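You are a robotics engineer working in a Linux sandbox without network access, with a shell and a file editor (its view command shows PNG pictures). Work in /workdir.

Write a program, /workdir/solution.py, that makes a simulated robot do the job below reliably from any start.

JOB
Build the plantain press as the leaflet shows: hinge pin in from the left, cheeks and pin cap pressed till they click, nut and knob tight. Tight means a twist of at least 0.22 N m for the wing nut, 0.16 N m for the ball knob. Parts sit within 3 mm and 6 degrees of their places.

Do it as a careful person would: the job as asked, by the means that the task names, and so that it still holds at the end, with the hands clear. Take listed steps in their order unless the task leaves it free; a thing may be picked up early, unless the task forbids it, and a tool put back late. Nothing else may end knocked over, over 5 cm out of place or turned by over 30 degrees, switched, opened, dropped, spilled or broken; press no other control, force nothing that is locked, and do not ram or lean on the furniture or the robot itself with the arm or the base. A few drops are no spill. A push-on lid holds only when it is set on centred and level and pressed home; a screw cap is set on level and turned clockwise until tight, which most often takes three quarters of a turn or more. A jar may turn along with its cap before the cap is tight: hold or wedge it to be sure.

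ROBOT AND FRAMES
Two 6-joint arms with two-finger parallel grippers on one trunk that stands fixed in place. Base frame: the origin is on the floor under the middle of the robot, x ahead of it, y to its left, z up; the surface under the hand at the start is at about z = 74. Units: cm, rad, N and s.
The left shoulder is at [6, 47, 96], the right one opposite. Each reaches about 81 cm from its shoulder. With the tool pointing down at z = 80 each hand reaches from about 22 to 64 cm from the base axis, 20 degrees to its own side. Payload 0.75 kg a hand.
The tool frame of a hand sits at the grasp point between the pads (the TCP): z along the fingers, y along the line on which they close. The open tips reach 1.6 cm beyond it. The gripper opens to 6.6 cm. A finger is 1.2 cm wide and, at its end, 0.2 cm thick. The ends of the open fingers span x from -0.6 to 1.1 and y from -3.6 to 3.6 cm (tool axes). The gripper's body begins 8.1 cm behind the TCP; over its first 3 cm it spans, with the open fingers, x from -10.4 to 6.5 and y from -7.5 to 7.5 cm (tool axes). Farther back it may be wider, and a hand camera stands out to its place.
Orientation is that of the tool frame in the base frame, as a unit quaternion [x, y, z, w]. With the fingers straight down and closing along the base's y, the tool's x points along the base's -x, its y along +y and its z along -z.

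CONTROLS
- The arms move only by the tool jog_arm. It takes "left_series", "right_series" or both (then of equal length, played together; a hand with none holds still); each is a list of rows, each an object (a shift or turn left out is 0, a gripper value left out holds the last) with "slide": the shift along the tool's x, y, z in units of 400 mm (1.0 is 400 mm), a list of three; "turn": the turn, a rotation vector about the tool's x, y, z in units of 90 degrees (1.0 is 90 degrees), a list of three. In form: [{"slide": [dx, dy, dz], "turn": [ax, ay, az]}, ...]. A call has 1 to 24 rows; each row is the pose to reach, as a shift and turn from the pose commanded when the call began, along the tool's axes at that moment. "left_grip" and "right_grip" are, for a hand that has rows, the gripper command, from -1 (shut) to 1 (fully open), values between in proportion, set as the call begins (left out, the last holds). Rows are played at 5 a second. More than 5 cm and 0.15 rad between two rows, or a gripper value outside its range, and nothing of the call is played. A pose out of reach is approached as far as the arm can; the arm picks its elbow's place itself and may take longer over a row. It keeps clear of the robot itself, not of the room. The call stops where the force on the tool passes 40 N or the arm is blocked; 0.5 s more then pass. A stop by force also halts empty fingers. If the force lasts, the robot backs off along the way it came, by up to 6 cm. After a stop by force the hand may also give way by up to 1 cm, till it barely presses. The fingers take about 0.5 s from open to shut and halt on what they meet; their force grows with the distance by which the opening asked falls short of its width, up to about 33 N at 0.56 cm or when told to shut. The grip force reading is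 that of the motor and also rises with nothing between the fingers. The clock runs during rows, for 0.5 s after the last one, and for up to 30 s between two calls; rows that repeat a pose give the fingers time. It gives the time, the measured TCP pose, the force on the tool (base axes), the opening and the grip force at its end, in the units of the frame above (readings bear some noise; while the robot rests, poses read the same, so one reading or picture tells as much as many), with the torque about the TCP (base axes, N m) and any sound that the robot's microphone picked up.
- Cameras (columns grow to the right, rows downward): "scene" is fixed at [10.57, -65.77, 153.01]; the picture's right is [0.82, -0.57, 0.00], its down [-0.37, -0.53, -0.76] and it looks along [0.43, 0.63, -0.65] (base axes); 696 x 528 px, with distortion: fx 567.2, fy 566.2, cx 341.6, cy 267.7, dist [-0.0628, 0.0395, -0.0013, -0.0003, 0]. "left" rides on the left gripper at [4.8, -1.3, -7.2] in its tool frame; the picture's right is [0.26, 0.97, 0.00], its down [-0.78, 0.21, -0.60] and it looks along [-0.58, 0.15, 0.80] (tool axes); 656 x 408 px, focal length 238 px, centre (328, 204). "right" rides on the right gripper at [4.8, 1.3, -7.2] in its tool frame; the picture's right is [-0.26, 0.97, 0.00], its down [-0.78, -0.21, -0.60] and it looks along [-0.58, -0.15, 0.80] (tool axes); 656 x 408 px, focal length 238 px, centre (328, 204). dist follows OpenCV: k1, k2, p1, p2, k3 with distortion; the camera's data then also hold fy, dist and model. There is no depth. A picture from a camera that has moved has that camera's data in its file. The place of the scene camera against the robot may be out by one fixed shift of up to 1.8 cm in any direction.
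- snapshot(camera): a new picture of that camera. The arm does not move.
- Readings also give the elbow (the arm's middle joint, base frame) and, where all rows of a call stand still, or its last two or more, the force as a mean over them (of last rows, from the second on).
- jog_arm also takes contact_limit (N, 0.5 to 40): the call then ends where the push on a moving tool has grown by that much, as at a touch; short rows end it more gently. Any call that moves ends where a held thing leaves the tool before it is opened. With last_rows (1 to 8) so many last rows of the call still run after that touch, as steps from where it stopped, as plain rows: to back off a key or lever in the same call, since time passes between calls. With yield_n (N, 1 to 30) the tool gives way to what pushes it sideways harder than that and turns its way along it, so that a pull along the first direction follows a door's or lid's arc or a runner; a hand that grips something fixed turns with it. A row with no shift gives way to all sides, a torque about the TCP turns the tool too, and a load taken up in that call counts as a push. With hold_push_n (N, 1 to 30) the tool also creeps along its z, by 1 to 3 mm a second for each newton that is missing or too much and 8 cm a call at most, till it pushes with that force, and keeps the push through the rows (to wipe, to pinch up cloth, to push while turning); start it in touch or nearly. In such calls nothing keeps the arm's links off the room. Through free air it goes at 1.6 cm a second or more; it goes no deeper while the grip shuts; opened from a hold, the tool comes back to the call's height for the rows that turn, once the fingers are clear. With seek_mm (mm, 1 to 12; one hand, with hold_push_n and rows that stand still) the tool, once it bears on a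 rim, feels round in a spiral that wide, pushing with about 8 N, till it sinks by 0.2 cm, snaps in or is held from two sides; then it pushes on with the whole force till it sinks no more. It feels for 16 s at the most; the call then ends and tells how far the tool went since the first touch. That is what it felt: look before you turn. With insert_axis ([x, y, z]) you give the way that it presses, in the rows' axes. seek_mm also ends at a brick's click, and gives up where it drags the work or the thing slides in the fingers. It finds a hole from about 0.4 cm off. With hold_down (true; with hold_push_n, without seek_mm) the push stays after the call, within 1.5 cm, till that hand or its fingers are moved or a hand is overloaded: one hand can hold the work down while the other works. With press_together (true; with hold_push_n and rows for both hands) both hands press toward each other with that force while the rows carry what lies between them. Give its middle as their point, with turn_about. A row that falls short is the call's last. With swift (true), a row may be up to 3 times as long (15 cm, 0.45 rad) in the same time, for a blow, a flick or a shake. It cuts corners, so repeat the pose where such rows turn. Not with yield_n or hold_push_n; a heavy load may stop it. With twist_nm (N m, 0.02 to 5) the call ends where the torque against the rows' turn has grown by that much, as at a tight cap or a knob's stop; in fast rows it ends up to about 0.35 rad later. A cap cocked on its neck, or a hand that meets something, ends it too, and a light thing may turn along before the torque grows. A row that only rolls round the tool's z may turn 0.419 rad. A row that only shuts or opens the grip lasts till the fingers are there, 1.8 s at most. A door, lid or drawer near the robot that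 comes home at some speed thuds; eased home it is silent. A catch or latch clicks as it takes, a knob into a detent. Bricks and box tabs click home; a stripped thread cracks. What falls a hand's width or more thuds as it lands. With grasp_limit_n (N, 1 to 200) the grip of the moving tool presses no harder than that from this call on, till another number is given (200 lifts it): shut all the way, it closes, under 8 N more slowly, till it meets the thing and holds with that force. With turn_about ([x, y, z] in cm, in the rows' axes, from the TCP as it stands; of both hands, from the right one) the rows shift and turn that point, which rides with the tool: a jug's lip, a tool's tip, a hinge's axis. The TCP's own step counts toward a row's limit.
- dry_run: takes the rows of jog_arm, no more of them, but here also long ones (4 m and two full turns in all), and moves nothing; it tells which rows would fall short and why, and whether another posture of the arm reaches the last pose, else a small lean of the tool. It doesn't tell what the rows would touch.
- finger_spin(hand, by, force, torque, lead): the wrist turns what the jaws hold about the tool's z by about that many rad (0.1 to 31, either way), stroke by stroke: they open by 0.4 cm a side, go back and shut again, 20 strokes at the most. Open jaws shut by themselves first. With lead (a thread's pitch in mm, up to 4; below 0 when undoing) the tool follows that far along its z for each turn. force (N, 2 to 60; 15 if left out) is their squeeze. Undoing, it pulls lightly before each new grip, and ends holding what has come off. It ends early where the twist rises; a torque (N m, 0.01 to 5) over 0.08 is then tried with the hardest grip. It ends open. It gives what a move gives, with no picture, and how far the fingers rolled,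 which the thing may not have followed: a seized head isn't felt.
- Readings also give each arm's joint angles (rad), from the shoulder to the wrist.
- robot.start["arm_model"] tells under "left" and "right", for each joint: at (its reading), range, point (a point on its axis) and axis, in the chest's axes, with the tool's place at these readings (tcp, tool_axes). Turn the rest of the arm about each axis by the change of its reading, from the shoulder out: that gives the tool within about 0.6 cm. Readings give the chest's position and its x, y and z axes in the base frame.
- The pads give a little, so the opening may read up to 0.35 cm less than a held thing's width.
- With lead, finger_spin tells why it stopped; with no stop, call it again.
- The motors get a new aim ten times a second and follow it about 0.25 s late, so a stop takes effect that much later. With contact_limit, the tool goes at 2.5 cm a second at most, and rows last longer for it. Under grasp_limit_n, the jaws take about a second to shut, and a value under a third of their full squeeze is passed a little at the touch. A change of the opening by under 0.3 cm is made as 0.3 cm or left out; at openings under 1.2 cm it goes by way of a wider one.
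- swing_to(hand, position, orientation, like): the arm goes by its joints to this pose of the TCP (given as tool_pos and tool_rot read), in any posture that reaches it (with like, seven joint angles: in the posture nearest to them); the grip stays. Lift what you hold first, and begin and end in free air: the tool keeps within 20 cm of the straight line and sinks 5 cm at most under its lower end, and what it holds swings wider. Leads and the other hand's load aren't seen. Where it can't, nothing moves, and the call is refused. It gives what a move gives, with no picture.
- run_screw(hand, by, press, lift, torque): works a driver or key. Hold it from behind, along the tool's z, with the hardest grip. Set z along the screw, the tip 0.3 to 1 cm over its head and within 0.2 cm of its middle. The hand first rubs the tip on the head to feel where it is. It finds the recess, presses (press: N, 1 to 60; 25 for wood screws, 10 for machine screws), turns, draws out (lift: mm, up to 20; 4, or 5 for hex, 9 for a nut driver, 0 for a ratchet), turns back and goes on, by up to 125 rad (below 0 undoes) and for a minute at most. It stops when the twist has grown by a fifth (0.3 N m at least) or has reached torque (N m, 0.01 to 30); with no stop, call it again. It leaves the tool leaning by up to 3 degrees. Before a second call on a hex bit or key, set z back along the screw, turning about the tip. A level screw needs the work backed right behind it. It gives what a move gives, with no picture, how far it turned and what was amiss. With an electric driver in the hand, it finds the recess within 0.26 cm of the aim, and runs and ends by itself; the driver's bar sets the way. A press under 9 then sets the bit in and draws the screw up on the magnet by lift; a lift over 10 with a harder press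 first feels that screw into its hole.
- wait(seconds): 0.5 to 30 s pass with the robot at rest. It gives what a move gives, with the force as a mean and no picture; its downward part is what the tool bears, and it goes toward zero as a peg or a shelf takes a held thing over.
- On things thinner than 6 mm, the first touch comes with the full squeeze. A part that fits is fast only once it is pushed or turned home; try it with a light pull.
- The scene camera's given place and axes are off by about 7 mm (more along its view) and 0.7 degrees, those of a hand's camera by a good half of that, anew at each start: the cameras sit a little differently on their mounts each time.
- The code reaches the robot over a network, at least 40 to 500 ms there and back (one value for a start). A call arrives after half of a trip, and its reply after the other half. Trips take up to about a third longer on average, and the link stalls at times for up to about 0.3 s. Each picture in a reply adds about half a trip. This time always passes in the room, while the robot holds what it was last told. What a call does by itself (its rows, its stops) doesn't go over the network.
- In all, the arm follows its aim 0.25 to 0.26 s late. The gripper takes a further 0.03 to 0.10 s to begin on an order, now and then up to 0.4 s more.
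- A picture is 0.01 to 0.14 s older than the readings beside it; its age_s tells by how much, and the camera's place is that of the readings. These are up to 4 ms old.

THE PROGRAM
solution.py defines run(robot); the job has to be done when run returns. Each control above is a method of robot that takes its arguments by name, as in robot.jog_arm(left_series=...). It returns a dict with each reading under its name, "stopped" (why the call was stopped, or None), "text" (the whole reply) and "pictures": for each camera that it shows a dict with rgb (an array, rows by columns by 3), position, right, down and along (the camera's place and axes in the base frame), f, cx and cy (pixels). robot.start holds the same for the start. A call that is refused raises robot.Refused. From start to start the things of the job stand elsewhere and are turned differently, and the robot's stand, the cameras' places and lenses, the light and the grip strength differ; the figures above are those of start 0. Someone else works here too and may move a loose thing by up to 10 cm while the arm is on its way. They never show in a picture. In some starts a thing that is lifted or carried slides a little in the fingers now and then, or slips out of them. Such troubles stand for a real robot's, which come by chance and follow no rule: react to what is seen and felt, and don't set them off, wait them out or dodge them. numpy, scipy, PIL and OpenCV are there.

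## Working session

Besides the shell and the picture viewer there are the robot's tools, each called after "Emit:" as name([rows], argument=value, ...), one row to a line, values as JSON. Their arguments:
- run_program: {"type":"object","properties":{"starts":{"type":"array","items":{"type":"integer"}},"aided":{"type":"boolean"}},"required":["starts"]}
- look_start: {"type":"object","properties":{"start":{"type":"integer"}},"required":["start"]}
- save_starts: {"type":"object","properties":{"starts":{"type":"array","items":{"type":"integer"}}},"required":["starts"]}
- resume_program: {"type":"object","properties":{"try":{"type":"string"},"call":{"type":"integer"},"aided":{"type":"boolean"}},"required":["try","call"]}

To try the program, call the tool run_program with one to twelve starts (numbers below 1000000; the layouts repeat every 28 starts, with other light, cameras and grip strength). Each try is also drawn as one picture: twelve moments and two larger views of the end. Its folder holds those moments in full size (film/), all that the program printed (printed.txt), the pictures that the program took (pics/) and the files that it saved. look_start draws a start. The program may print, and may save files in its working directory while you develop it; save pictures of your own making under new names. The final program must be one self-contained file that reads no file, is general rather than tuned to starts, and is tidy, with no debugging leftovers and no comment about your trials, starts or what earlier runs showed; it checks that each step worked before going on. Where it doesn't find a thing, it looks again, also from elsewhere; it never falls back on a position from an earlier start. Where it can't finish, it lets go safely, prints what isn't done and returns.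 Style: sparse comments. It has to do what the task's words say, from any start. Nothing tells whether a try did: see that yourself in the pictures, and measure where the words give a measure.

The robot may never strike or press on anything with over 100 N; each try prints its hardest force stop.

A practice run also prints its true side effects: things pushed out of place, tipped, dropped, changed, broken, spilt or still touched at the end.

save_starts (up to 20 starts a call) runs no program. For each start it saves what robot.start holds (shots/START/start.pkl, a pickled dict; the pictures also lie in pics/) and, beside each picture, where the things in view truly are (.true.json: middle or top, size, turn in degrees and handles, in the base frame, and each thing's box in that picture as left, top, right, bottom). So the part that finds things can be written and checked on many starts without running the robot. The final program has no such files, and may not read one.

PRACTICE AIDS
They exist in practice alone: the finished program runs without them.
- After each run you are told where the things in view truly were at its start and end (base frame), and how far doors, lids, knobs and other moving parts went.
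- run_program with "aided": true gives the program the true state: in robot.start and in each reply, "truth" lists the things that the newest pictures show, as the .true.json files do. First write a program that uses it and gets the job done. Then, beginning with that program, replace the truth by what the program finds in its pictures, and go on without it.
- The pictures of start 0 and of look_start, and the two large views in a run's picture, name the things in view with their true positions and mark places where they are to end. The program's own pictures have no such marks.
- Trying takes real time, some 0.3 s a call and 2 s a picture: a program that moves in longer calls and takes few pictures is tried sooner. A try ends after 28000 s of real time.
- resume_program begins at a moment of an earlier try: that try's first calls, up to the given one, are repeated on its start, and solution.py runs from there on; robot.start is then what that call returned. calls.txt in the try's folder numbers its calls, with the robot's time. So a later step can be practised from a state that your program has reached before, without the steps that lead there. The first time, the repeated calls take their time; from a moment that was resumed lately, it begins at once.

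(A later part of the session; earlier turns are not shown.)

```bash
cd /workdir; ls; cat build.sh; cat dbg.py; cat m1.py
```

```text
D.pkl
__pycache__
build.sh
dbg.py
dev.py
fb.py
ff.pkl
ff.py
fitdims.py
fits.pkl
kin.py
m1.py
mont.py
pics
runs
shots
show.py
solution.py
src
start0
t1.py
t2.py
t3.py
t4.py
t5.py
tr.py
v
zoom.py
#!/bin/bash
# usage: build.sh [main file]   (no argument: final program)
cd /workdir; if [ -n "$1" ]; then cat src/[a-y]_*.py dbg.py $1 > solution.py; else cat src/[a-y]_*.py | grep -v '^ *note(' > solution.py; fi; python3 -m py_compile solution.py

# ---- development hooks ----
import pickle, time, traceback
np.set_printoptions(precision=2, suppress=True, linewidth=170)
FITS, CLOCK, NSNAP = [], [0, 0], [0]
_fit, _snap = View.fit, Scene.snap
def fit_(self, shape, prior, spread, others, reach, start=None, step=4):
    r = _fit(self, shape, prior, spread, others, reach, start, step)
    if shape.solids[0][3] != 'finger':
        self.fits.append((shape.solids, prior, spread, others.solids, reach, r[0], r[1]))
        self.fits[:] = self.fits[-6:]
    return r
def snap_(self, arm):
    v = _snap(self, arm); v.fits = []
    FITS.append(dict(call=CLOCK[0], side=arm.side, rgb=v.rgb, grey=v.grey, fits=v.fits, mount=arm.mount, width=arm.width, pose=arm.pose, held=arm.held))
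    return v
View.fit, Scene.snap = fit_, snap_
def note(*a):
    print(f'[{CLOCK[0]} {CLOCK[1]:.0f}s v{len(FITS)-1}]', *[round(float(x), 2) if isinstance(x, (float, np.floating)) else x for x in a], flush=True)
def dg(T):
    v = untwist(T); return np.r_[v[:3], np.degrees(v[3:])]
class Spy:
    def __init__(s, r): s.r = r; s.start = r.start; s.Refused = r.Refused; s.last = r.start
    def __getattr__(s, n):
        def f(**k):
            out = getattr(s.r, n)(**k); CLOCK[0] += 1; CLOCK[1] = out.get('clock', CLOCK[1])
            if 'clock' in out: s.last = out
            extra = [l for l in out['text'].split('\n') if not l.startswith(('clock', 'left_', 'right_', 'chest', 'left joints', 'right joints', 'taken', 'stops so far'))]
            if extra: note('ROBOT', n, extra)
            return out
        return f
def dump():
    for f in FITS: f['rgb'] = cv2.imencode('.png', f['rgb'])[1] if f['rgb'].ndim == 3 else f['rgb']
    pickle.dump(FITS, open('fits.pkl', 'wb'))
def run(robot):
    try: main(Spy(robot))
    except Exception: traceback.print_exc(file=__import__('sys').stdout)
    finally: dump()
def main(robot):
    S=Scene(robot);L,R=S.left,S.right
    for arm,s,b in ((L,1,'press board'),(R,-1,'lever board')):
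        arm.move(hand(40,s*30,98,-s*10,-5))
        S.calibrate(arm);note(arm.side,dg(arm.mount),arm.grey)
        arm.grip(6.6)
        arm.move(hand(50,s*27,100,-s*15,5))
        v=S.snap(arm)
        for h in (b,'base'):
            T=S.look(arm,h,v);note(h,None if T is None else dg(T))
        note(S.state)
    B=S.pose('base')
    for g in (hand(-5,0,16,0,15),hand(0,4.15,8,0,25)):
        L.move(B@g);note('miss',dg(inv(B@g)@L.pose));B=S.look(L,'base');note(dg(B),S.state[:9])
    rng=np.random.default_rng(0)
    for k in range(12):
        g=B@shift(*rng.uniform(-.3,.3,3))@hand(0,4.15,6,0,25)
        e=[]
        for i in range(3):
            L.move(g,pace=1);e.append(g[:3,3]-L.pose[:3,3])
        note(*e,L.slack[:,1]*1000)
    L.grip(5.2)
    g=hand(1-.4,4.15,2.4+1.0,0,25)
    for dz in (1.5,1.0):
        L.settle(B@shift(z=dz)@g);B=S.look(L,'base');note(dg(inv(B@shift(z=dz)@g)@L.pose))
    L.move(B@g,pace=.3,free=False);note(dg(inv(B@g)@L.pose),L.force)
    B=S.look(L,'base');note(dg(inv(B@g)@L.pose))
    L.grip(0,6);note(L.width,L.force)
    B=S.look(L,'base');note(dg(inv(B@g)@L.pose));G=inv(B)@L.pose
    for x,y,yaw in ((52,11,3),(42,11,3),(34,9.5,8)):
        L.move(flat(x,y,yaw)@G,pace=1,free=False);note(L.width,L.force,L.moment)
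        S.state[18:21]=x,y,yaw;S.unsure('base',1,4)
        B=S.look(L,'base');note(dg(B),dg(inv(G)@inv(B)@L.pose))
    L.grip(5.2);L.move(shift(z=10)@L.pose);B=S.look(L,'base');note(dg(B))
```

```bash
cd /workdir; cat src/a_geom.py src/b_models.py
```

```text
"""Builds the plantain press with two arms, guided by the hand cameras.

Every thing is a set of convex solids whose edges are fitted to the pictures. Poses are 4 x 4 matrices, in cm.
"""
import cv2
import numpy as np
from scipy.spatial import ConvexHull
from scipy.spatial.transform import Rotation

inv = np.linalg.inv
norm = np.linalg.norm


def shift(x=0.0, y=0.0, z=0.0):
    T = np.eye(4)
    T[:3, 3] = x, y, z
    return T


def twist(v):
    T = shift(*v[:3])
    T[:3, :3] = Rotation.from_rotvec(v[3:]).as_matrix()
    return T


def untwist(T):
    return np.r_[T[:3, 3], Rotation.from_matrix(T[:3, :3]).as_rotvec()]


def turn(axis, degrees):
    return twist(np.r_[0, 0, 0, np.radians(degrees) * np.eye(3)['xyz'.index(axis)]])


def frame(x, y, z, origin):
    T = shift(*origin)
    T[:3, :3] = Rotation.from_matrix(np.stack([x, y, z], 1)).as_matrix()
    return T


def flat(x, y, yaw):
    return shift(x, y, TABLE) @ turn('z', yaw)


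def between(A, B, s):
    return A @ twist(s * untwist(inv(A) @ B))


def spreads(lengths, degrees):
    return np.diag(np.r_[np.broadcast_to(lengths, 3), np.radians(np.broadcast_to(degrees, 3))] ** 2)


def carry(T, points):
    return np.asarray(points, float) @ T[:3, :3].T + T[:3, 3]


def heading(T):
    return np.degrees(np.arctan2(T[1, 0] - T[0, 1], T[0, 0] + T[1, 1]))


def angle(T):
    return np.degrees(norm(untwist(T)[3:]))


class Shape:
    """Convex solids, each with its planes, its edges and a colour."""

    def __init__(self, solids=()):
        self.solids = list(solids)

    def __add__(self, other):
        return Shape(self.solids + other.solids)

    def at(self, T):
        back = inv(T)
        return Shape((planes @ back, carry(T, ends), sides, colour) for planes, ends, sides, colour in self.solids)

    def corners(self):
        return np.concatenate([ends.reshape(-1, 3) for _, ends, _, _ in self.solids])


def solid(points, colour):
    hull = ConvexHull(points)
    _, first, face = np.unique(hull.equations.round(4) + 0.0, axis=0, return_index=True, return_inverse=True)
    ends, sides = [], []
    for i, corners in enumerate(hull.simplices):
        for k, j in enumerate(hull.neighbors[i]):
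            if j > i and face[i] != face[j]:
                ends.append(hull.points[np.delete(corners, k)])
                sides.append((face[i], face[j]))
    return Shape([(hull.equations[first], np.array(ends), np.array(sides), colour)])


def box(x, y, z, colour):
    x, y = [(-v / 2, v / 2) if np.isscalar(v) else v for v in (x, y)]
    return solid([(a, b, c) for a in x for b in y for c in z], colour)


def lathe(profile, colour, sides=28):
    a = np.arange(sides) * 2 * np.pi / sides
    grow = 2 / (1 + np.cos(np.pi / sides))
    return solid([(grow * r * np.cos(t), grow * r * np.sin(t), z) for r, z in profile for t in a], colour)


def rod(diameter, z, colour):
    return lathe([(diameter / 2, z[0]), (diameter / 2, z[1])], colour, 28 if diameter > 1.5 else 16)


def ball(diameter, z, colour):
    a = np.linspace(-1.45, 1.45, 13)
    return lathe(zip(diameter / 2 * np.cos(a), z + diameter / 2 * np.sin(a)), colour, 24)


TABLE = 74.0
TRUNK_FRONT = 19.0
ALONG_Y = turn('x', -90)


def finger(side):
    blade = [(x, y, 1.524) for x in (0.825, -0.15) for y in (0, 0.213)]
    blade += [(1.8, 0.55, -3.94), (-2.72, 0.712, -5.556), (1.824, 2.4, -3.447), (-2, 3, -5.8)]
    knuckle = [(1.756 + 0.974 * np.cos(a), y - 0.097 * np.sin(a), -5.223 + 0.974 * np.sin(a) + 0.099 * y)
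               for y in (0.75, 2.637) for a in np.arange(32) * np.pi / 16]
    root = [(x, y, z) for x, z in ((2.4, -5.9), (2.4, -7.0), (-2.4, -5.9), (-2.4, -8.0)) for y in (0.9, 2.7)]
    return [solid(np.multiply(points, [1, side, 1]), 'finger') for points in (blade, knuckle, root)]


FINGERS = finger(-1), finger(1)


def fingers(width, pieces=(0, 1, 2)):
    return sum((FINGERS[k][i].at(shift(0, (k - 0.5) * width)) for k in (0, 1) for i in pieces), Shape())


def wing(side):
    outline = ((0.8, 0.5), (1.6, 0.75), (2.05, 1.4), (1.95, 1.95), (1.6, 2.1), (1.2, 1.9), (0.8, 1.2))
    return solid([(x, side * y, z) for y, z in outline for x in (-0.18, 0.18)], 'steel')


CHEEK = (box(4.4, 1.4, (1.5, 8.0), 'green') + box(2.95, 1.0, (0, 1.5), 'green')
         + rod(0.92, (-0.71, 0.71), 'slot').at(shift(z=6.1) @ ALONG_Y))
RACK = box(5.2, 2.5, (1.0, 2.9), 'oak')
SHAPES = {
    'base': (box(24, 12, (0, 2.4), 'green') + rod(4.6, (2.4, 2.41), 'slot').at(shift(1.0))
             + rod(1.28, (2.4, 2.41), 'slot').at(shift(-5.5))
             + box(3.05, 1.07, (2.4, 2.41), 'slot').at(shift(8.5, 2.62))
             + box(3.05, 1.07, (2.4, 2.41), 'slot').at(shift(8.5, -2.62))),
    'press board': (box(25, 24, (0.1, 1.05), 'oak') + RACK.at(shift(7.5, 8.5)) + RACK.at(shift(7.5, 2.5))
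                    + rod(2.2, (1.0, 2.7), 'oak').at(shift(-8, 6))),
    'lever board': box(25, 24, (0.1, 1.05), 'oak'),
    'right cheek': CHEEK,
    'left cheek': CHEEK,
    'cup': rod(5.8, (0.6, 2.6), 'white') + rod(4.5, (0, 0.6), 'white'),
    'stop': lathe(((1.09, 1.3), (1.09, 4.55), (0.95, 4.7)), 'black') + rod(1.2, (0, 1.3), 'black'),
    'punch': (rod(4.42, (1.45, 3.0), 'beech') + rod(3.4, (0, 1.45), 'beech') + box(1.2, 1.2, (3.0, 4.75), 'steel')
              + rod(0.78, (4.75, 7.25), 'steel')),
    'lever': (box((-13.58, 9.27), 3.59, (0, 2.2), 'beech') + box(1.33, 1.33, (2.2, 2.21), 'bore')
              + rod(0.92, (-1.81, 1.81), 'bore').at(shift(7.5, 0, 1.1) @ ALONG_Y)
              + rod(0.74, (2.2, 3.8), 'steel').at(shift(-11.8))),
    'pin': (rod(0.74, (-7.9, 0), 'steel') + rod(1.75, (0, 1.2), 'steel')).at(ALONG_Y),
    'cap': rod(1.96, (-1.75, 0), 'red').at(ALONG_Y),
    'washer': rod(2.7, (0, 0.5), 'brass') + rod(0.95, (0.5, 0.51), 'bore'),
    'nut': rod(1.72, (0, 1.25), 'steel') + rod(0.85, (1.25, 1.26), 'bore') + wing(-1) + wing(1),
    'knob': ball(3.7, 3.15, 'black') + lathe(((1.1, 0), (1.2, 1.9)), 'black'),
}
HOLDERS = ['base', 'press board', 'lever board']

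# Part: its board, its place on that board, its place on the base.
PARTS = {
    'right cheek': ('press board', (7.5, 2.5, 1.4), (8.5, -2.62, 0.9)),
    'left cheek': ('press board', (7.5, 8.5, 1.4), (8.5, 2.62, 0.9)),
    'cup': ('press board', (7.5, -6, 1.3), (1, 0, 1.8)),
    'stop': ('press board', (-8, 6, 1.4), (-5.5, 0, 1.1)),
    'punch': ('press board', (-7, -6, 1.2), (1, 0, 2.9)),
    'lever': ('lever board', (1.8, -7.5, 2.2), (1, 0, 5.9)),
    'pin': ('press board', (-0.5, 6.27, 2.8), (8.5, 3.32, 7.0)),
    'cap': ('lever board', (-8, 8.4, 2.2), (8.5, -3.32, 7.0)),
    'washer': ('lever board', (-8, 1, 2.12), (1, 0, 8.1)),
    'nut': ('lever board', (0, 6, 1.2), (1, 0, 8.6)),
    'knob': ('lever board', (7.5, 4.5, 1.2), (-10.8, 0, 8.1)),
}
```

```bash
cd /workdir; cat src/c_vision.py
```

```text
# Colours: log(red / green), log(blue / green) and log brightness against the table's, with their spreads.
COLOURS = {
    'table': ((0.0, 0.0, -0.25), (0.11, 0.16, 0.6)),
    'green': ((-0.6, -0.42, -0.9), (0.27, 0.24, 0.7)),
    'slot': ((-0.35, -0.35, -1.7), (0.3, 0.3, 0.6)),
    'oak': ((0.3, -0.62, -0.3), (0.12, 0.2, 0.7)),
    'beech': ((0.25, -0.38, -0.1), (0.12, 0.2, 0.6)),
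    'bore': ((0.35, -0.45, -1.0), (0.2, 0.3, 0.6)),
    'white': ((0.02, -0.04, 0.15), (0.1, 0.15, 0.35)),
    'steel': ((0.02, -0.06, -0.15), (0.14, 0.25, 0.6)),
    'black': ((0.02, 0.0, -1.6), (0.18, 0.22, 0.42)),
    'red': ((1.1, -0.05, -0.6), (0.35, 0.2, 0.7)),
    'brass': ((0.22, -1.0, -0.3), (0.13, 0.25, 0.7)),
}
COLOURS['finger'] = COLOURS['black']
NAMES = list(COLOURS)
MEANS, SPREADS = np.array(list(COLOURS.values())).transpose(1, 0, 2)
TABLE_ID, FINGER_ID = NAMES.index('table'), NAMES.index('finger')


def tones(rgb):
    c = np.log(rgb + 8.0)
    return np.stack([c[..., 0] - c[..., 1], c[..., 2] - c[..., 1], np.log(rgb.mean(-1) + 8.0)], -1)


def table_tone(rgb):
    t = tones(cv2.blur(rgb, (5, 5))[::4, ::4].astype(np.float32)).reshape(-1, 3)
    t = t[(abs(t[:, 0] - 0.05) < 0.22) & (abs(t[:, 1] + 0.08) < 0.26) & (t[:, 2] > 4.2)]
    return np.median(t, 0) if len(t) > 200 else None


class View:
    """One picture. Shapes are given to it in the camera's frame."""

    def __init__(self, picture, grey):
        self.rgb = picture['rgb']
        self.image = cv2.GaussianBlur(self.rgb.astype(np.float32), (0, 0), 0.6)
        self.f = picture['f']
        self.centre = np.array([picture['cx'], picture['cy']]) - 0.5
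        self.size = np.array(self.rgb.shape[1::-1])
        self.pose = frame(*[picture[k] for k in ('right', 'down', 'along', 'position')])
        self.grey = grey

    def pixels(self, points):
        return self.f * points[..., :2] / np.maximum(points[..., 2:], 1e-3) + self.centre

    def rays(self, uv):
        return np.concatenate([(uv - self.centre) / self.f, np.ones_like(uv[..., :1])], -1)

    def inside(self, uv, margin=2):
        return ((uv > margin) & (uv < self.size - 1 - margin)).all(-1)

    def sample(self, uv):
        return cv2.remap(self.image, uv.astype(np.float32), None, cv2.INTER_LINEAR, borderMode=cv2.BORDER_REPLICATE)

    def likeness(self, rgb, colour):
        d = (tones(rgb) - self.grey - MEANS[colour]) / SPREADS[colour]
        return 1 / (1 + ((d ** 2).sum(-1) / 5) ** 3)

    def cast(self, shape, uv):
        """Depth, solid and colour that the model shows at these pixels."""
        rays = self.rays(uv)
        depth, owner = np.full(len(uv), np.inf), np.full(len(uv), -1)
        for i, (planes, ends, _, _) in enumerate(shape.solids):
            points, pick = ends.reshape(-1, 3), np.arange(len(uv))
            if points[:, 2].min() > 0.1:
                seen = self.pixels(points)
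                pick = pick[((uv >= seen.min(0)) & (uv <= seen.max(0))).all(1)]
            slope = rays[pick] @ planes[:, :3].T + 1e-12
            t = -planes[:, 3] / slope
            near, far = np.where(slope < 0, t, 0).max(1), np.where(slope > 0, t, np.inf).min(1)
            hit = (near < far) & (near > 0) & (near < depth[pick])
            depth[pick[hit]], owner[pick[hit]] = near[hit], i
        return depth, owner, np.array([NAMES.index(s[3]) for s in shape.solids] + [TABLE_ID])[owner]

    def edges(self, shape, others, step):
        """Points on the shape's visible edges, their normals in the picture and the colours on either side."""
        lines, owners = [], []
        for i, (planes, ends, sides, _) in enumerate(shape.solids):
            front = (planes[:, 3] > 0)[sides]
            sharp = (planes[sides[:, 0], :3] * planes[sides[:, 1], :3]).sum(1) < 0.6
            lines.append(ends[(front[:, 0] != front[:, 1]) | (front[:, 0] & sharp)])
            owners.append(np.full(len(lines[-1]), i))
        lines, owners = np.concatenate(lines), np.concatenate(owners)
        keep = lines[:, :, 2].max(1) > 1.6
        a, b, owners = lines[keep, 0], lines[keep, 1], owners[keep]
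        for p, q in ((a, b), (b, a)):
            cut = p[:, 2] < 1.5
            p[cut] += (q - p)[cut] * ((1.5 - p[cut, 2]) / (q - p)[cut, 2])[:, None]
        along = self.pixels(b) - self.pixels(a)
        length = norm(along, axis=1) + 1e-9
        marks = np.arange(step / 2, length.sum(), step)
        line = np.searchsorted(np.cumsum(length), marks)
        s = 1 - (np.cumsum(length)[line] - marks) / length[line]
        s = s * a[line, 2] / (s * a[line, 2] + (1 - s) * b[line, 2])
        points = a[line] + s[:, None] * (b - a)[line]
        keep = self.inside(self.pixels(points), 4)
        points, line = points[keep], line[keep]
        normal = (along / length[:, None])[line] @ [[0, 1], [-1, 0]]
        uv, whole = self.pixels(points), shape + others
        depth, owner, colour = [v.reshape(2, -1) for v in self.cast(whole, np.r_[uv - normal, uv + normal])]
        own = owner == owners[line]
        hidden = self.cast(whole, uv)[0] < points[:, 2] - 0.06
        keep = own.any(0) & ~hidden & ~(~own & (depth < points[:, 2] - 0.6)).any(0)
        if shape.solids[0][3] != 'finger':
            keep &= (self.cast(others, np.r_[uv - 3 * normal, uv + 3 * normal])[2] != FINGER_ID).reshape(2, -1).all(0)
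        keep &= (colour != FINGER_ID).any(0)
        return points[keep], normal[keep], colour[:, keep]

    def profile(self, uv, normal, colour, reach):
        """How well each place along each normal looks like the edge that is expected there."""
        t = np.arange(-reach - 3, reach + 3.1, 0.5)
        line = uv[:, None] + t[:, None] * normal[:, None]
        side = (normal @ [[0, 1.2], [-1.2, 0]])[:, None]
        rgb = (self.sample(line) + self.sample(line + side) + self.sample(line - side)) / 3
        before, after = rgb[:, 2:-10], rgb[:, 10:-2]
        slope = norm(rgb[:, 2:] - rgb[:, :-2], axis=-1)
        low, mid, high = slope[:, 4:-6], slope[:, 5:-5], slope[:, 6:-4]
        place = t[6:-6] + 0.25 * np.clip((high - low) / (2 * mid - low - high + 1e-6), -1, 1)
        contrast = norm(np.log((after + 12) / (before + 12)), axis=-1)
        score = ((mid >= low) & (mid > high)) * contrast ** 3 / (contrast ** 3 + 0.2 ** 3)
        first, second = colour[0][:, None], colour[1][:, None]
        beyond = [np.maximum(self.likeness(c, k), 0.25 * (k == TABLE_ID)) for c, k in ((before, first), (after, second))]
        expected = ((MEANS[second] - MEANS[first]) * (tones(after) - tones(before)) * [3, 3, 1]).sum(-1)
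        score *= beyond[0] * beyond[1] * np.where(first == second, 0.4, np.where(expected > 0, 1, 0.2))
        return place, score * self.inside(line[:, 6:-6])

    def fit(self, shape, prior, spread, others, reach, start=None, step=4):
        """Moves the shape's pose until its edges match. spread is the covariance of the prior, in the shape's
        own axes. Returns the pose, the share of the edges that were found and the covariance."""
        pose, weight = prior if start is None else start, inv(spread)
        for wide, narrow in ((reach, max(reach / 5, 1.5)), (max(reach / 3, 3), 1.2), (2.5, 0.7)):
            points, normal, colour = self.edges(shape.at(pose), others, step)
            if len(points) < 8:
                return prior, 0.0, spread
            place, score = self.profile(self.pixels(points), normal, colour, int(1.3 * wide) + 1)
            pull = self.f / points[:, 2:] * np.c_[normal, -(normal * points[:, :2]).sum(1) / points[:, 2]]
            pull = pull @ pose[:3, :3]
            jacobian = np.c_[pull, np.cross(carry(inv(pose), points), pull)]
            offset, move = untwist(inv(prior) @ pose), np.zeros(6)
            for sigma in np.geomspace(wide / 1.5, narrow, 10):
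                w = score * np.exp(-0.5 * ((place - (jacobian @ move)[:, None]) / sigma) ** 2)
                total = w.sum(1) + 1e-9
                trust = total / (total + 0.15) / max(0.5 * sigma, 1.0) ** 2 * step / 8
                info = jacobian.T @ (jacobian * trust[:, None]) + weight
                move = np.linalg.solve(info, jacobian.T @ (trust * (w * place).sum(1) / total) - weight @ offset)
            pose = pose @ twist(move)
        plain = colour[0] != colour[1]
        return pose, (total[plain] > 0.1).sum() / max(plain.sum(), 8), inv(info)

    def candidates(self, camera, shape, others, yaws, count):
        """Likely places of a thing that lies on the table, from a plan view of its first solid's colour."""
        cell, corner = 0.4, np.array([15.0, -45.0])
        body = Shape(shape.solids[:1]).corners()
        plan = corner + cell * np.stack(np.meshgrid(np.arange(190), np.arange(270), indexing='ij'), -1)
        points = carry(inv(camera), np.dstack([plan, np.full(plan.shape[:2], TABLE + 0.75 * body[:, 2].max())]))
        uv = self.pixels(points)
        seen = self.inside(uv) & (points[..., 2] > 3)
        seen[seen] = self.cast(others, uv[seen])[2] != FINGER_ID
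        match = self.likeness(self.sample(uv), NAMES.index(shape.solids[0][3]))
        match = np.where(seen, 2 * match - 1, 0).astype(np.float32)
        half, found = int(norm(body[:, :2], axis=1).max() / cell) + 6, []
        for yaw in yaws:
            outline = cv2.convexHull((carry(turn('z', yaw), body)[:, 1::-1] / cell + half).round().astype(np.int32))
            inner = cv2.fillConvexPoly(np.zeros((2 * half + 1,) * 2, np.float32), outline, 1)
            rim = cv2.dilate(inner, np.ones((7, 7))) - inner
            score = cv2.filter2D(match, -1, inner / inner.sum() - 0.5 * rim / rim.sum(), borderType=cv2.BORDER_CONSTANT)
            peaks = (score == cv2.dilate(score, np.ones((half, half)))) & (score > 0.3)
            found += [(s, *xy, yaw) for s, xy in zip(score[peaks], plan[peaks])]
        best = []
        for _, x, y, yaw in sorted(found, reverse=True):
            if len(best) < count and all(np.hypot(x - a, y - b) > half * cell / 2 for a, b, _ in best):
                best.append((x, y, yaw))
        return best
```

```bash
cd /workdir; cat src/d_arm.py src/e_scene.py
```

```text
class Trouble(Exception):
    pass


DOWN = turn('y', 180)
JOINTS = [0, 1, 3, 4, 5, 6]
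STIFFNESS = np.array([60, 370, 320, 15, 52, 15.0])
FULL_OPENING = 6.6


def hand(x, y, z, yaw=0.0, tilt=0.0):
    """Tool pose with the fingers down, leaning by tilt toward the heading yaw, where its camera looks."""
    return shift(x, y, z) @ turn('z', yaw) @ turn('y', -tilt) @ DOWN


class Arm:
    """Moves in true poses: it makes up for the joints' offsets (fix) and for their friction (slack)."""

    def __init__(self, robot, side):
        self.robot, self.side = robot, side
        model, chest = robot.start['arm_model'][side], np.array(robot.start['chest position'])
        self.zero, self.limits = np.array(model['at'])[JOINTS], np.array(model['range'])[JOINTS]
        self.points = np.array(model['point'])[JOINTS] + chest
        self.axes = np.array(model['axis'])[JOINTS]
        self.axes /= norm(self.axes, axis=1)[:, None]
        self.tool = frame(*np.array(model['tool_axes']), model['tcp'] + chest)
        self.fix = np.zeros(9)
        self.slack = np.c_[np.zeros(6), [6.5, 11, 9, 2, 3, 6]] * 1e-3
        self.doubt = np.tile(np.diag([5e-3, 3e-3]) ** 2, (6, 1, 1))
        self.read(robot.start)
        self.aim = self.forward(self.q)[0]
        picture = robot.start['pictures'][side]
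        self.mount = inv(self.aim) @ View(picture, None).pose
        self.grey = table_tone(picture['rgb'])
        self.held, self.in_hand = None, None

    def forward(self, q):
        T, axes, points = np.eye(4), [], []
        for axis, point, change in zip(self.axes, self.points, q - self.zero):
            axes.append(T[:3, :3] @ axis)
            points.append(carry(T, point))
            T = T @ shift(*point) @ twist(np.r_[0, 0, 0, axis * change]) @ shift(*-point)
        T = T @ self.tool
        return T, np.c_[np.cross(axes, T[:3, 3] - points), axes].T

    def backward(self, goal, q):
        scale = np.r_[1, 1, 1, 20, 20, 20]
        for _ in range(25):
            T, jacobian = self.forward(q)
            error, jacobian = scale * np.r_[goal[:3, 3] - T[:3, 3], untwist(goal @ inv(T))[3:]], scale[:, None] * jacobian
            if norm(error) < 1e-3:
                break
            step = np.linalg.solve(jacobian.T @ jacobian + 0.02 * np.eye(6), jacobian.T @ error)
            q = q + step / max(1, abs(step).max() / 0.3)
        return q

    def joints(self, goal, near):
        return self.backward(shift(*-self.fix[6:]) @ goal, near + self.fix[:6]) - self.fix[:6]

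    def true_pose(self, q, fix):
        return shift(*fix[6:]) @ self.forward(q + fix[:6])[0]

    @property
    def pose(self):
        return self.true_pose(self.q, self.fix)

    def stretch(self, goal):
        """Distance from the shoulder to the wrist; the straight arm has 60.6."""
        return norm(carry(goal, [0, 0, -20]) - self.points[1] - self.fix[6:])

    def read(self, reply):
        key = self.side + '_'
        T = shift(*reply[key + 'tool_pos'])
        T[:3, :3] = Rotation.from_quat(reply[key + 'tool_rot']).as_matrix()
        self.q = self.backward(T, np.array(reply[key + 'joint angles'])[JOINTS])
        self.width = reply[key + 'width']
        self.force = np.array(reply.get(key + 'mean force', reply[key + 'ft_force']))
        self.moment = np.array(reply[key + 'moment'])

    def series(self, aims):
        poses = [self.forward(q)[0] for q in aims]
        rows = [untwist(inv(self.aim) @ T) for T in poses]
        return [{'slide': (v[:3] / 40).tolist(), 'turn': (v[3:] / (np.pi / 2)).tolist()} for v in rows], poses[-1]

    def after(self, reply, aim):
        self.read(reply)
        self.aim = aim
        if reply['stopped']:
            self.aim = self.forward(self.q + self.slack[:, 0])[0]
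            self.doubt[:, 0, 0] += 5e-3 ** 2

    def play(self, aims, **options):
        """Sends joint aims, at most 24 to a call. Returns the text of the replies and why they stopped."""
        text = ''
        for part in np.array_split(aims, -(-len(aims) // 22)):
            rows, aim = self.series(part)
            reply = self.robot.jog_arm(**{self.side + '_series': rows}, **options)
            self.after(reply, aim)
            text += reply['text']
            if reply['stopped']:
                break
        return text, reply['stopped']

    def path(self, goals, pace):
        """Joint aims along straight lines, each ahead of its joint by the friction; also the last joints."""
        start, q, way, aims = self.pose, self.q, np.zeros(6), []
        for goal in goals:
            move = untwist(inv(start) @ goal)
            count = int(max(norm(move[:3]) / pace, norm(move[3:]) / 0.08, 0) * 1.25) + 1
            for s in np.arange(1, count + 1) / count:
                q, last = self.joints(between(start, goal, s - 0.25 * np.sin(2 * np.pi * s) / (2 * np.pi)), q), q
                way = np.clip(way + (q - last) / 8e-4, -1, 1)
                aims.append(q + self.slack[:, 0] + way * self.slack[:, 1])
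            start = goal
        if norm(self.true_pose(q, self.fix)[:3, 3] - start[:3, 3]) > 0.5:
            raise Trouble(f'the {self.side} hand cannot reach {start[:3, 3].round()}')
        return aims, q, way

    def move(self, *goals, pace=2.5, free=True, **options):
        aims, q, way = self.path(goals, pace)
        travel = abs(q - self.q)
        rest = q + self.slack[:, 0] + 0.3 * way * self.slack[:, 1]
        text, stopped = self.play(np.array(aims + [aims[-1]] * 2 + [rest]), **options)
        if free and not stopped:
            self.doubt[:, 0, 0] += (3e-4 + 4e-3 * min(travel.max(), 0.7)) ** 2
            self.doubt[:, 1, 1] += 2e-4 ** 2
            for j in np.flatnonzero(abs(way) == 1):
                h = np.array([1, way[j]])
                gain = self.doubt[j] @ h / (h @ self.doubt[j] @ h + 1e-3 ** 2)
                self.slack[j] += gain * np.clip(q[j] - self.q[j], -0.02, 0.02)
                self.doubt[j] -= np.outer(gain, h @ self.doubt[j])
            self.slack[:, 1] = np.clip(self.slack[:, 1], 5e-4, 0.03)
        return text, stopped

    def miss(self, goal, point=(0, 0, 0)):
        pose = self.pose
        return norm(carry(pose, point) - carry(goal, point)) + 0.03 * angle(inv(pose) @ goal)

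    def settle(self, goal, within=0.05, point=(0, 0, 0)):
        for _ in range(4):
            if self.miss(goal, point) < within:
                break
            self.move(goal, pace=1.0)

    def leaning(self, q, force):
        """Joint aims that press with this force (base axes) on what holds the tool at q."""
        push = self.forward(q)[1][:3].T @ force / 100 / STIFFNESS
        return q + self.slack[:, 0] + push

    def grip(self, opening, rows=4, **options):
        options[self.side + '_grip'] = float(np.clip(2 * opening / FULL_OPENING - 1, -1, 1))
        return self.play(np.array([self.q + self.slack[:, 0]] * rows), **options)


class Scene:
    """Where things are. A Kalman filter holds both arms' offsets and the places of the base and the boards."""

    def __init__(self, robot):
        self.robot = robot
        self.left, self.right = Arm(robot, 'left'), Arm(robot, 'right')
        self.state = np.zeros(18 + 3 * len(HOLDERS))
        self.left.fix, self.right.fix = self.state[:9], self.state[9:18]
        arm = np.r_[np.radians([1.2, 0.7, 0.7, 3.5, 2.5, 2.5]), 0.4, 0.4, 0.3]
        self.doubt = np.diag(np.r_[arm, arm, np.ones(3 * len(HOLDERS))] ** 2)
        self.found = set()
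        self.sits = {part: (board, shift(*place)) for part, (board, place, _) in PARTS.items()}

    def slots(self, holder):
        return 18 + 3 * HOLDERS.index(holder) + np.arange(3)

    def pose(self, holder):
        return flat(*self.state[self.slots(holder)])

    def unsure(self, holder, length, degrees):
        i = self.slots(holder)
        self.doubt[i, i] += np.array([length, length, degrees]) ** 2

    def shape(self, holder, without=None):
        parts = [SHAPES[p].at(T) for p, (on, T) in self.sits.items() if on == holder and p != without]
        return sum(parts, SHAPES[holder])

    def snap(self, arm):
        picture = self.robot.snapshot(camera=arm.side)['pictures'][arm.side]
        return View(picture, arm.grey)

    def surroundings(self, arm, without=(), held=True):
        """What the hand's camera should see, in its own frame."""
        near = fingers(arm.width)
        if held and arm.held:
            near += SHAPES[arm.held].at(arm.in_hand)
        far = [self.shape(h).at(self.pose(h)) for h in self.found if h not in without]
        return near.at(inv(arm.mount)) + sum(far, Shape()).at(inv(arm.pose @ arm.mount))

    def calibrate(self, arm):
        """Finds the camera's place on the hand from the outline of the fingers."""
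        given, spread, fits = inv(arm.mount), spreads(0.4, 0.3), []
        for opening in (2.5, 4.5, 3.5, 5.5):
            arm.grip(opening)
            view = self.snap(arm)
            view.grey = arm.grey = table_tone(view.rgb)
            tries = []
            for depth in (-0.6, 0, 0.6):
                pose = view.fit(fingers(arm.width, (0,)), given, spread, Shape(), 28, given @ shift(z=depth))[0]
                root = fingers(arm.width, (2,)).at(pose)
                tries.append(view.fit(fingers(arm.width, (0, 1)), given, spread, root, 8, pose))
            pose, share, _ = max(tries, key=lambda t: t[1])
            for other in fits:
                if share > 0.6 and norm(untwist(inv(other) @ pose)[:3]) < 0.08:
                    arm.mount = inv(between(other, pose, 0.5))
                    return
            fits.append(pose)
        raise Trouble(f'the {arm.side} camera does not show its fingers clearly')

    def match(self, arm, view, holder, place, extra, reach):
        """Fits a holder that is expected at place. Returns the share of its edges found, its pose in the
        camera's frame and a function that enters the result in the filter."""
        slots = np.r_[np.arange(9) + 9 * (arm is self.right), self.slots(holder)]

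        def predict(v):
            return inv(arm.true_pose(arm.q, v[:9]) @ twist(v[12:]) @ arm.mount) @ flat(*v[9:12])

        values = np.r_[arm.fix, place, np.zeros(6)]
        prior = predict(values)
        slopes = np.stack([untwist(inv(prior) @ predict(values + 1e-4 * e)) / 1e-4 for e in np.eye(18)], 1)
        H = np.zeros((6, len(self.state)))
        H[:, slots] = slopes[:, :12]
        doubt = self.doubt.copy()
        doubt[slots[9:], slots[9:]] += np.array([extra[0], extra[0], extra[1]]) ** 2
        spread = H @ doubt @ H.T + slopes[:, 12:] @ spreads(0.08, 0.3) @ slopes[:, 12:].T
        pose, share, left = view.fit(self.shape(holder), prior, spread, self.surroundings(arm, [holder]), reach)

        def accept():
            gain = doubt @ H.T @ inv(spread)
            self.state[slots[9:]] = place
            self.state += gain @ untwist(inv(prior) @ pose)
            self.doubt = doubt - gain @ (spread - left) @ gain.T
            self.found.add(holder)
            return arm.pose @ arm.mount @ pose

        return share, pose, accept

    def search(self, arm, view, holder):
        shape, tries = self.shape(holder), []
        yaws, turns = (range(-90, 90, 4), (0, 180)) if holder == 'base' else (range(-45, 45, 4), (0, 90, 180, 270))
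        for x, y, yaw in view.candidates(arm.pose @ arm.mount, shape, fingers(arm.width).at(inv(arm.mount)), yaws, 3):
            for more in turns:
                share, _, accept = self.match(arm, view, holder, (x, y, yaw + more), (3, 6), 16)
                tries.append((share - 0.02 * (more > 0), accept))
        share, accept = max(tries, key=lambda t: t[0], default=(0, None))
        return accept() if share > 0.65 else None

    def look(self, arm, holder, view=None):
        """The holder's pose as this hand sees it now, or None."""
        view = view or self.snap(arm)
        if holder in self.found:
            for extra, reach in (((0.1, 0.4), 10), ((1.0, 4), 30)):
                share, _, accept = self.match(arm, view, holder, self.state[self.slots(holder)].copy(), extra, reach)
                if share > 0.6:
                    return accept()
        return self.search(arm, view, holder)
```

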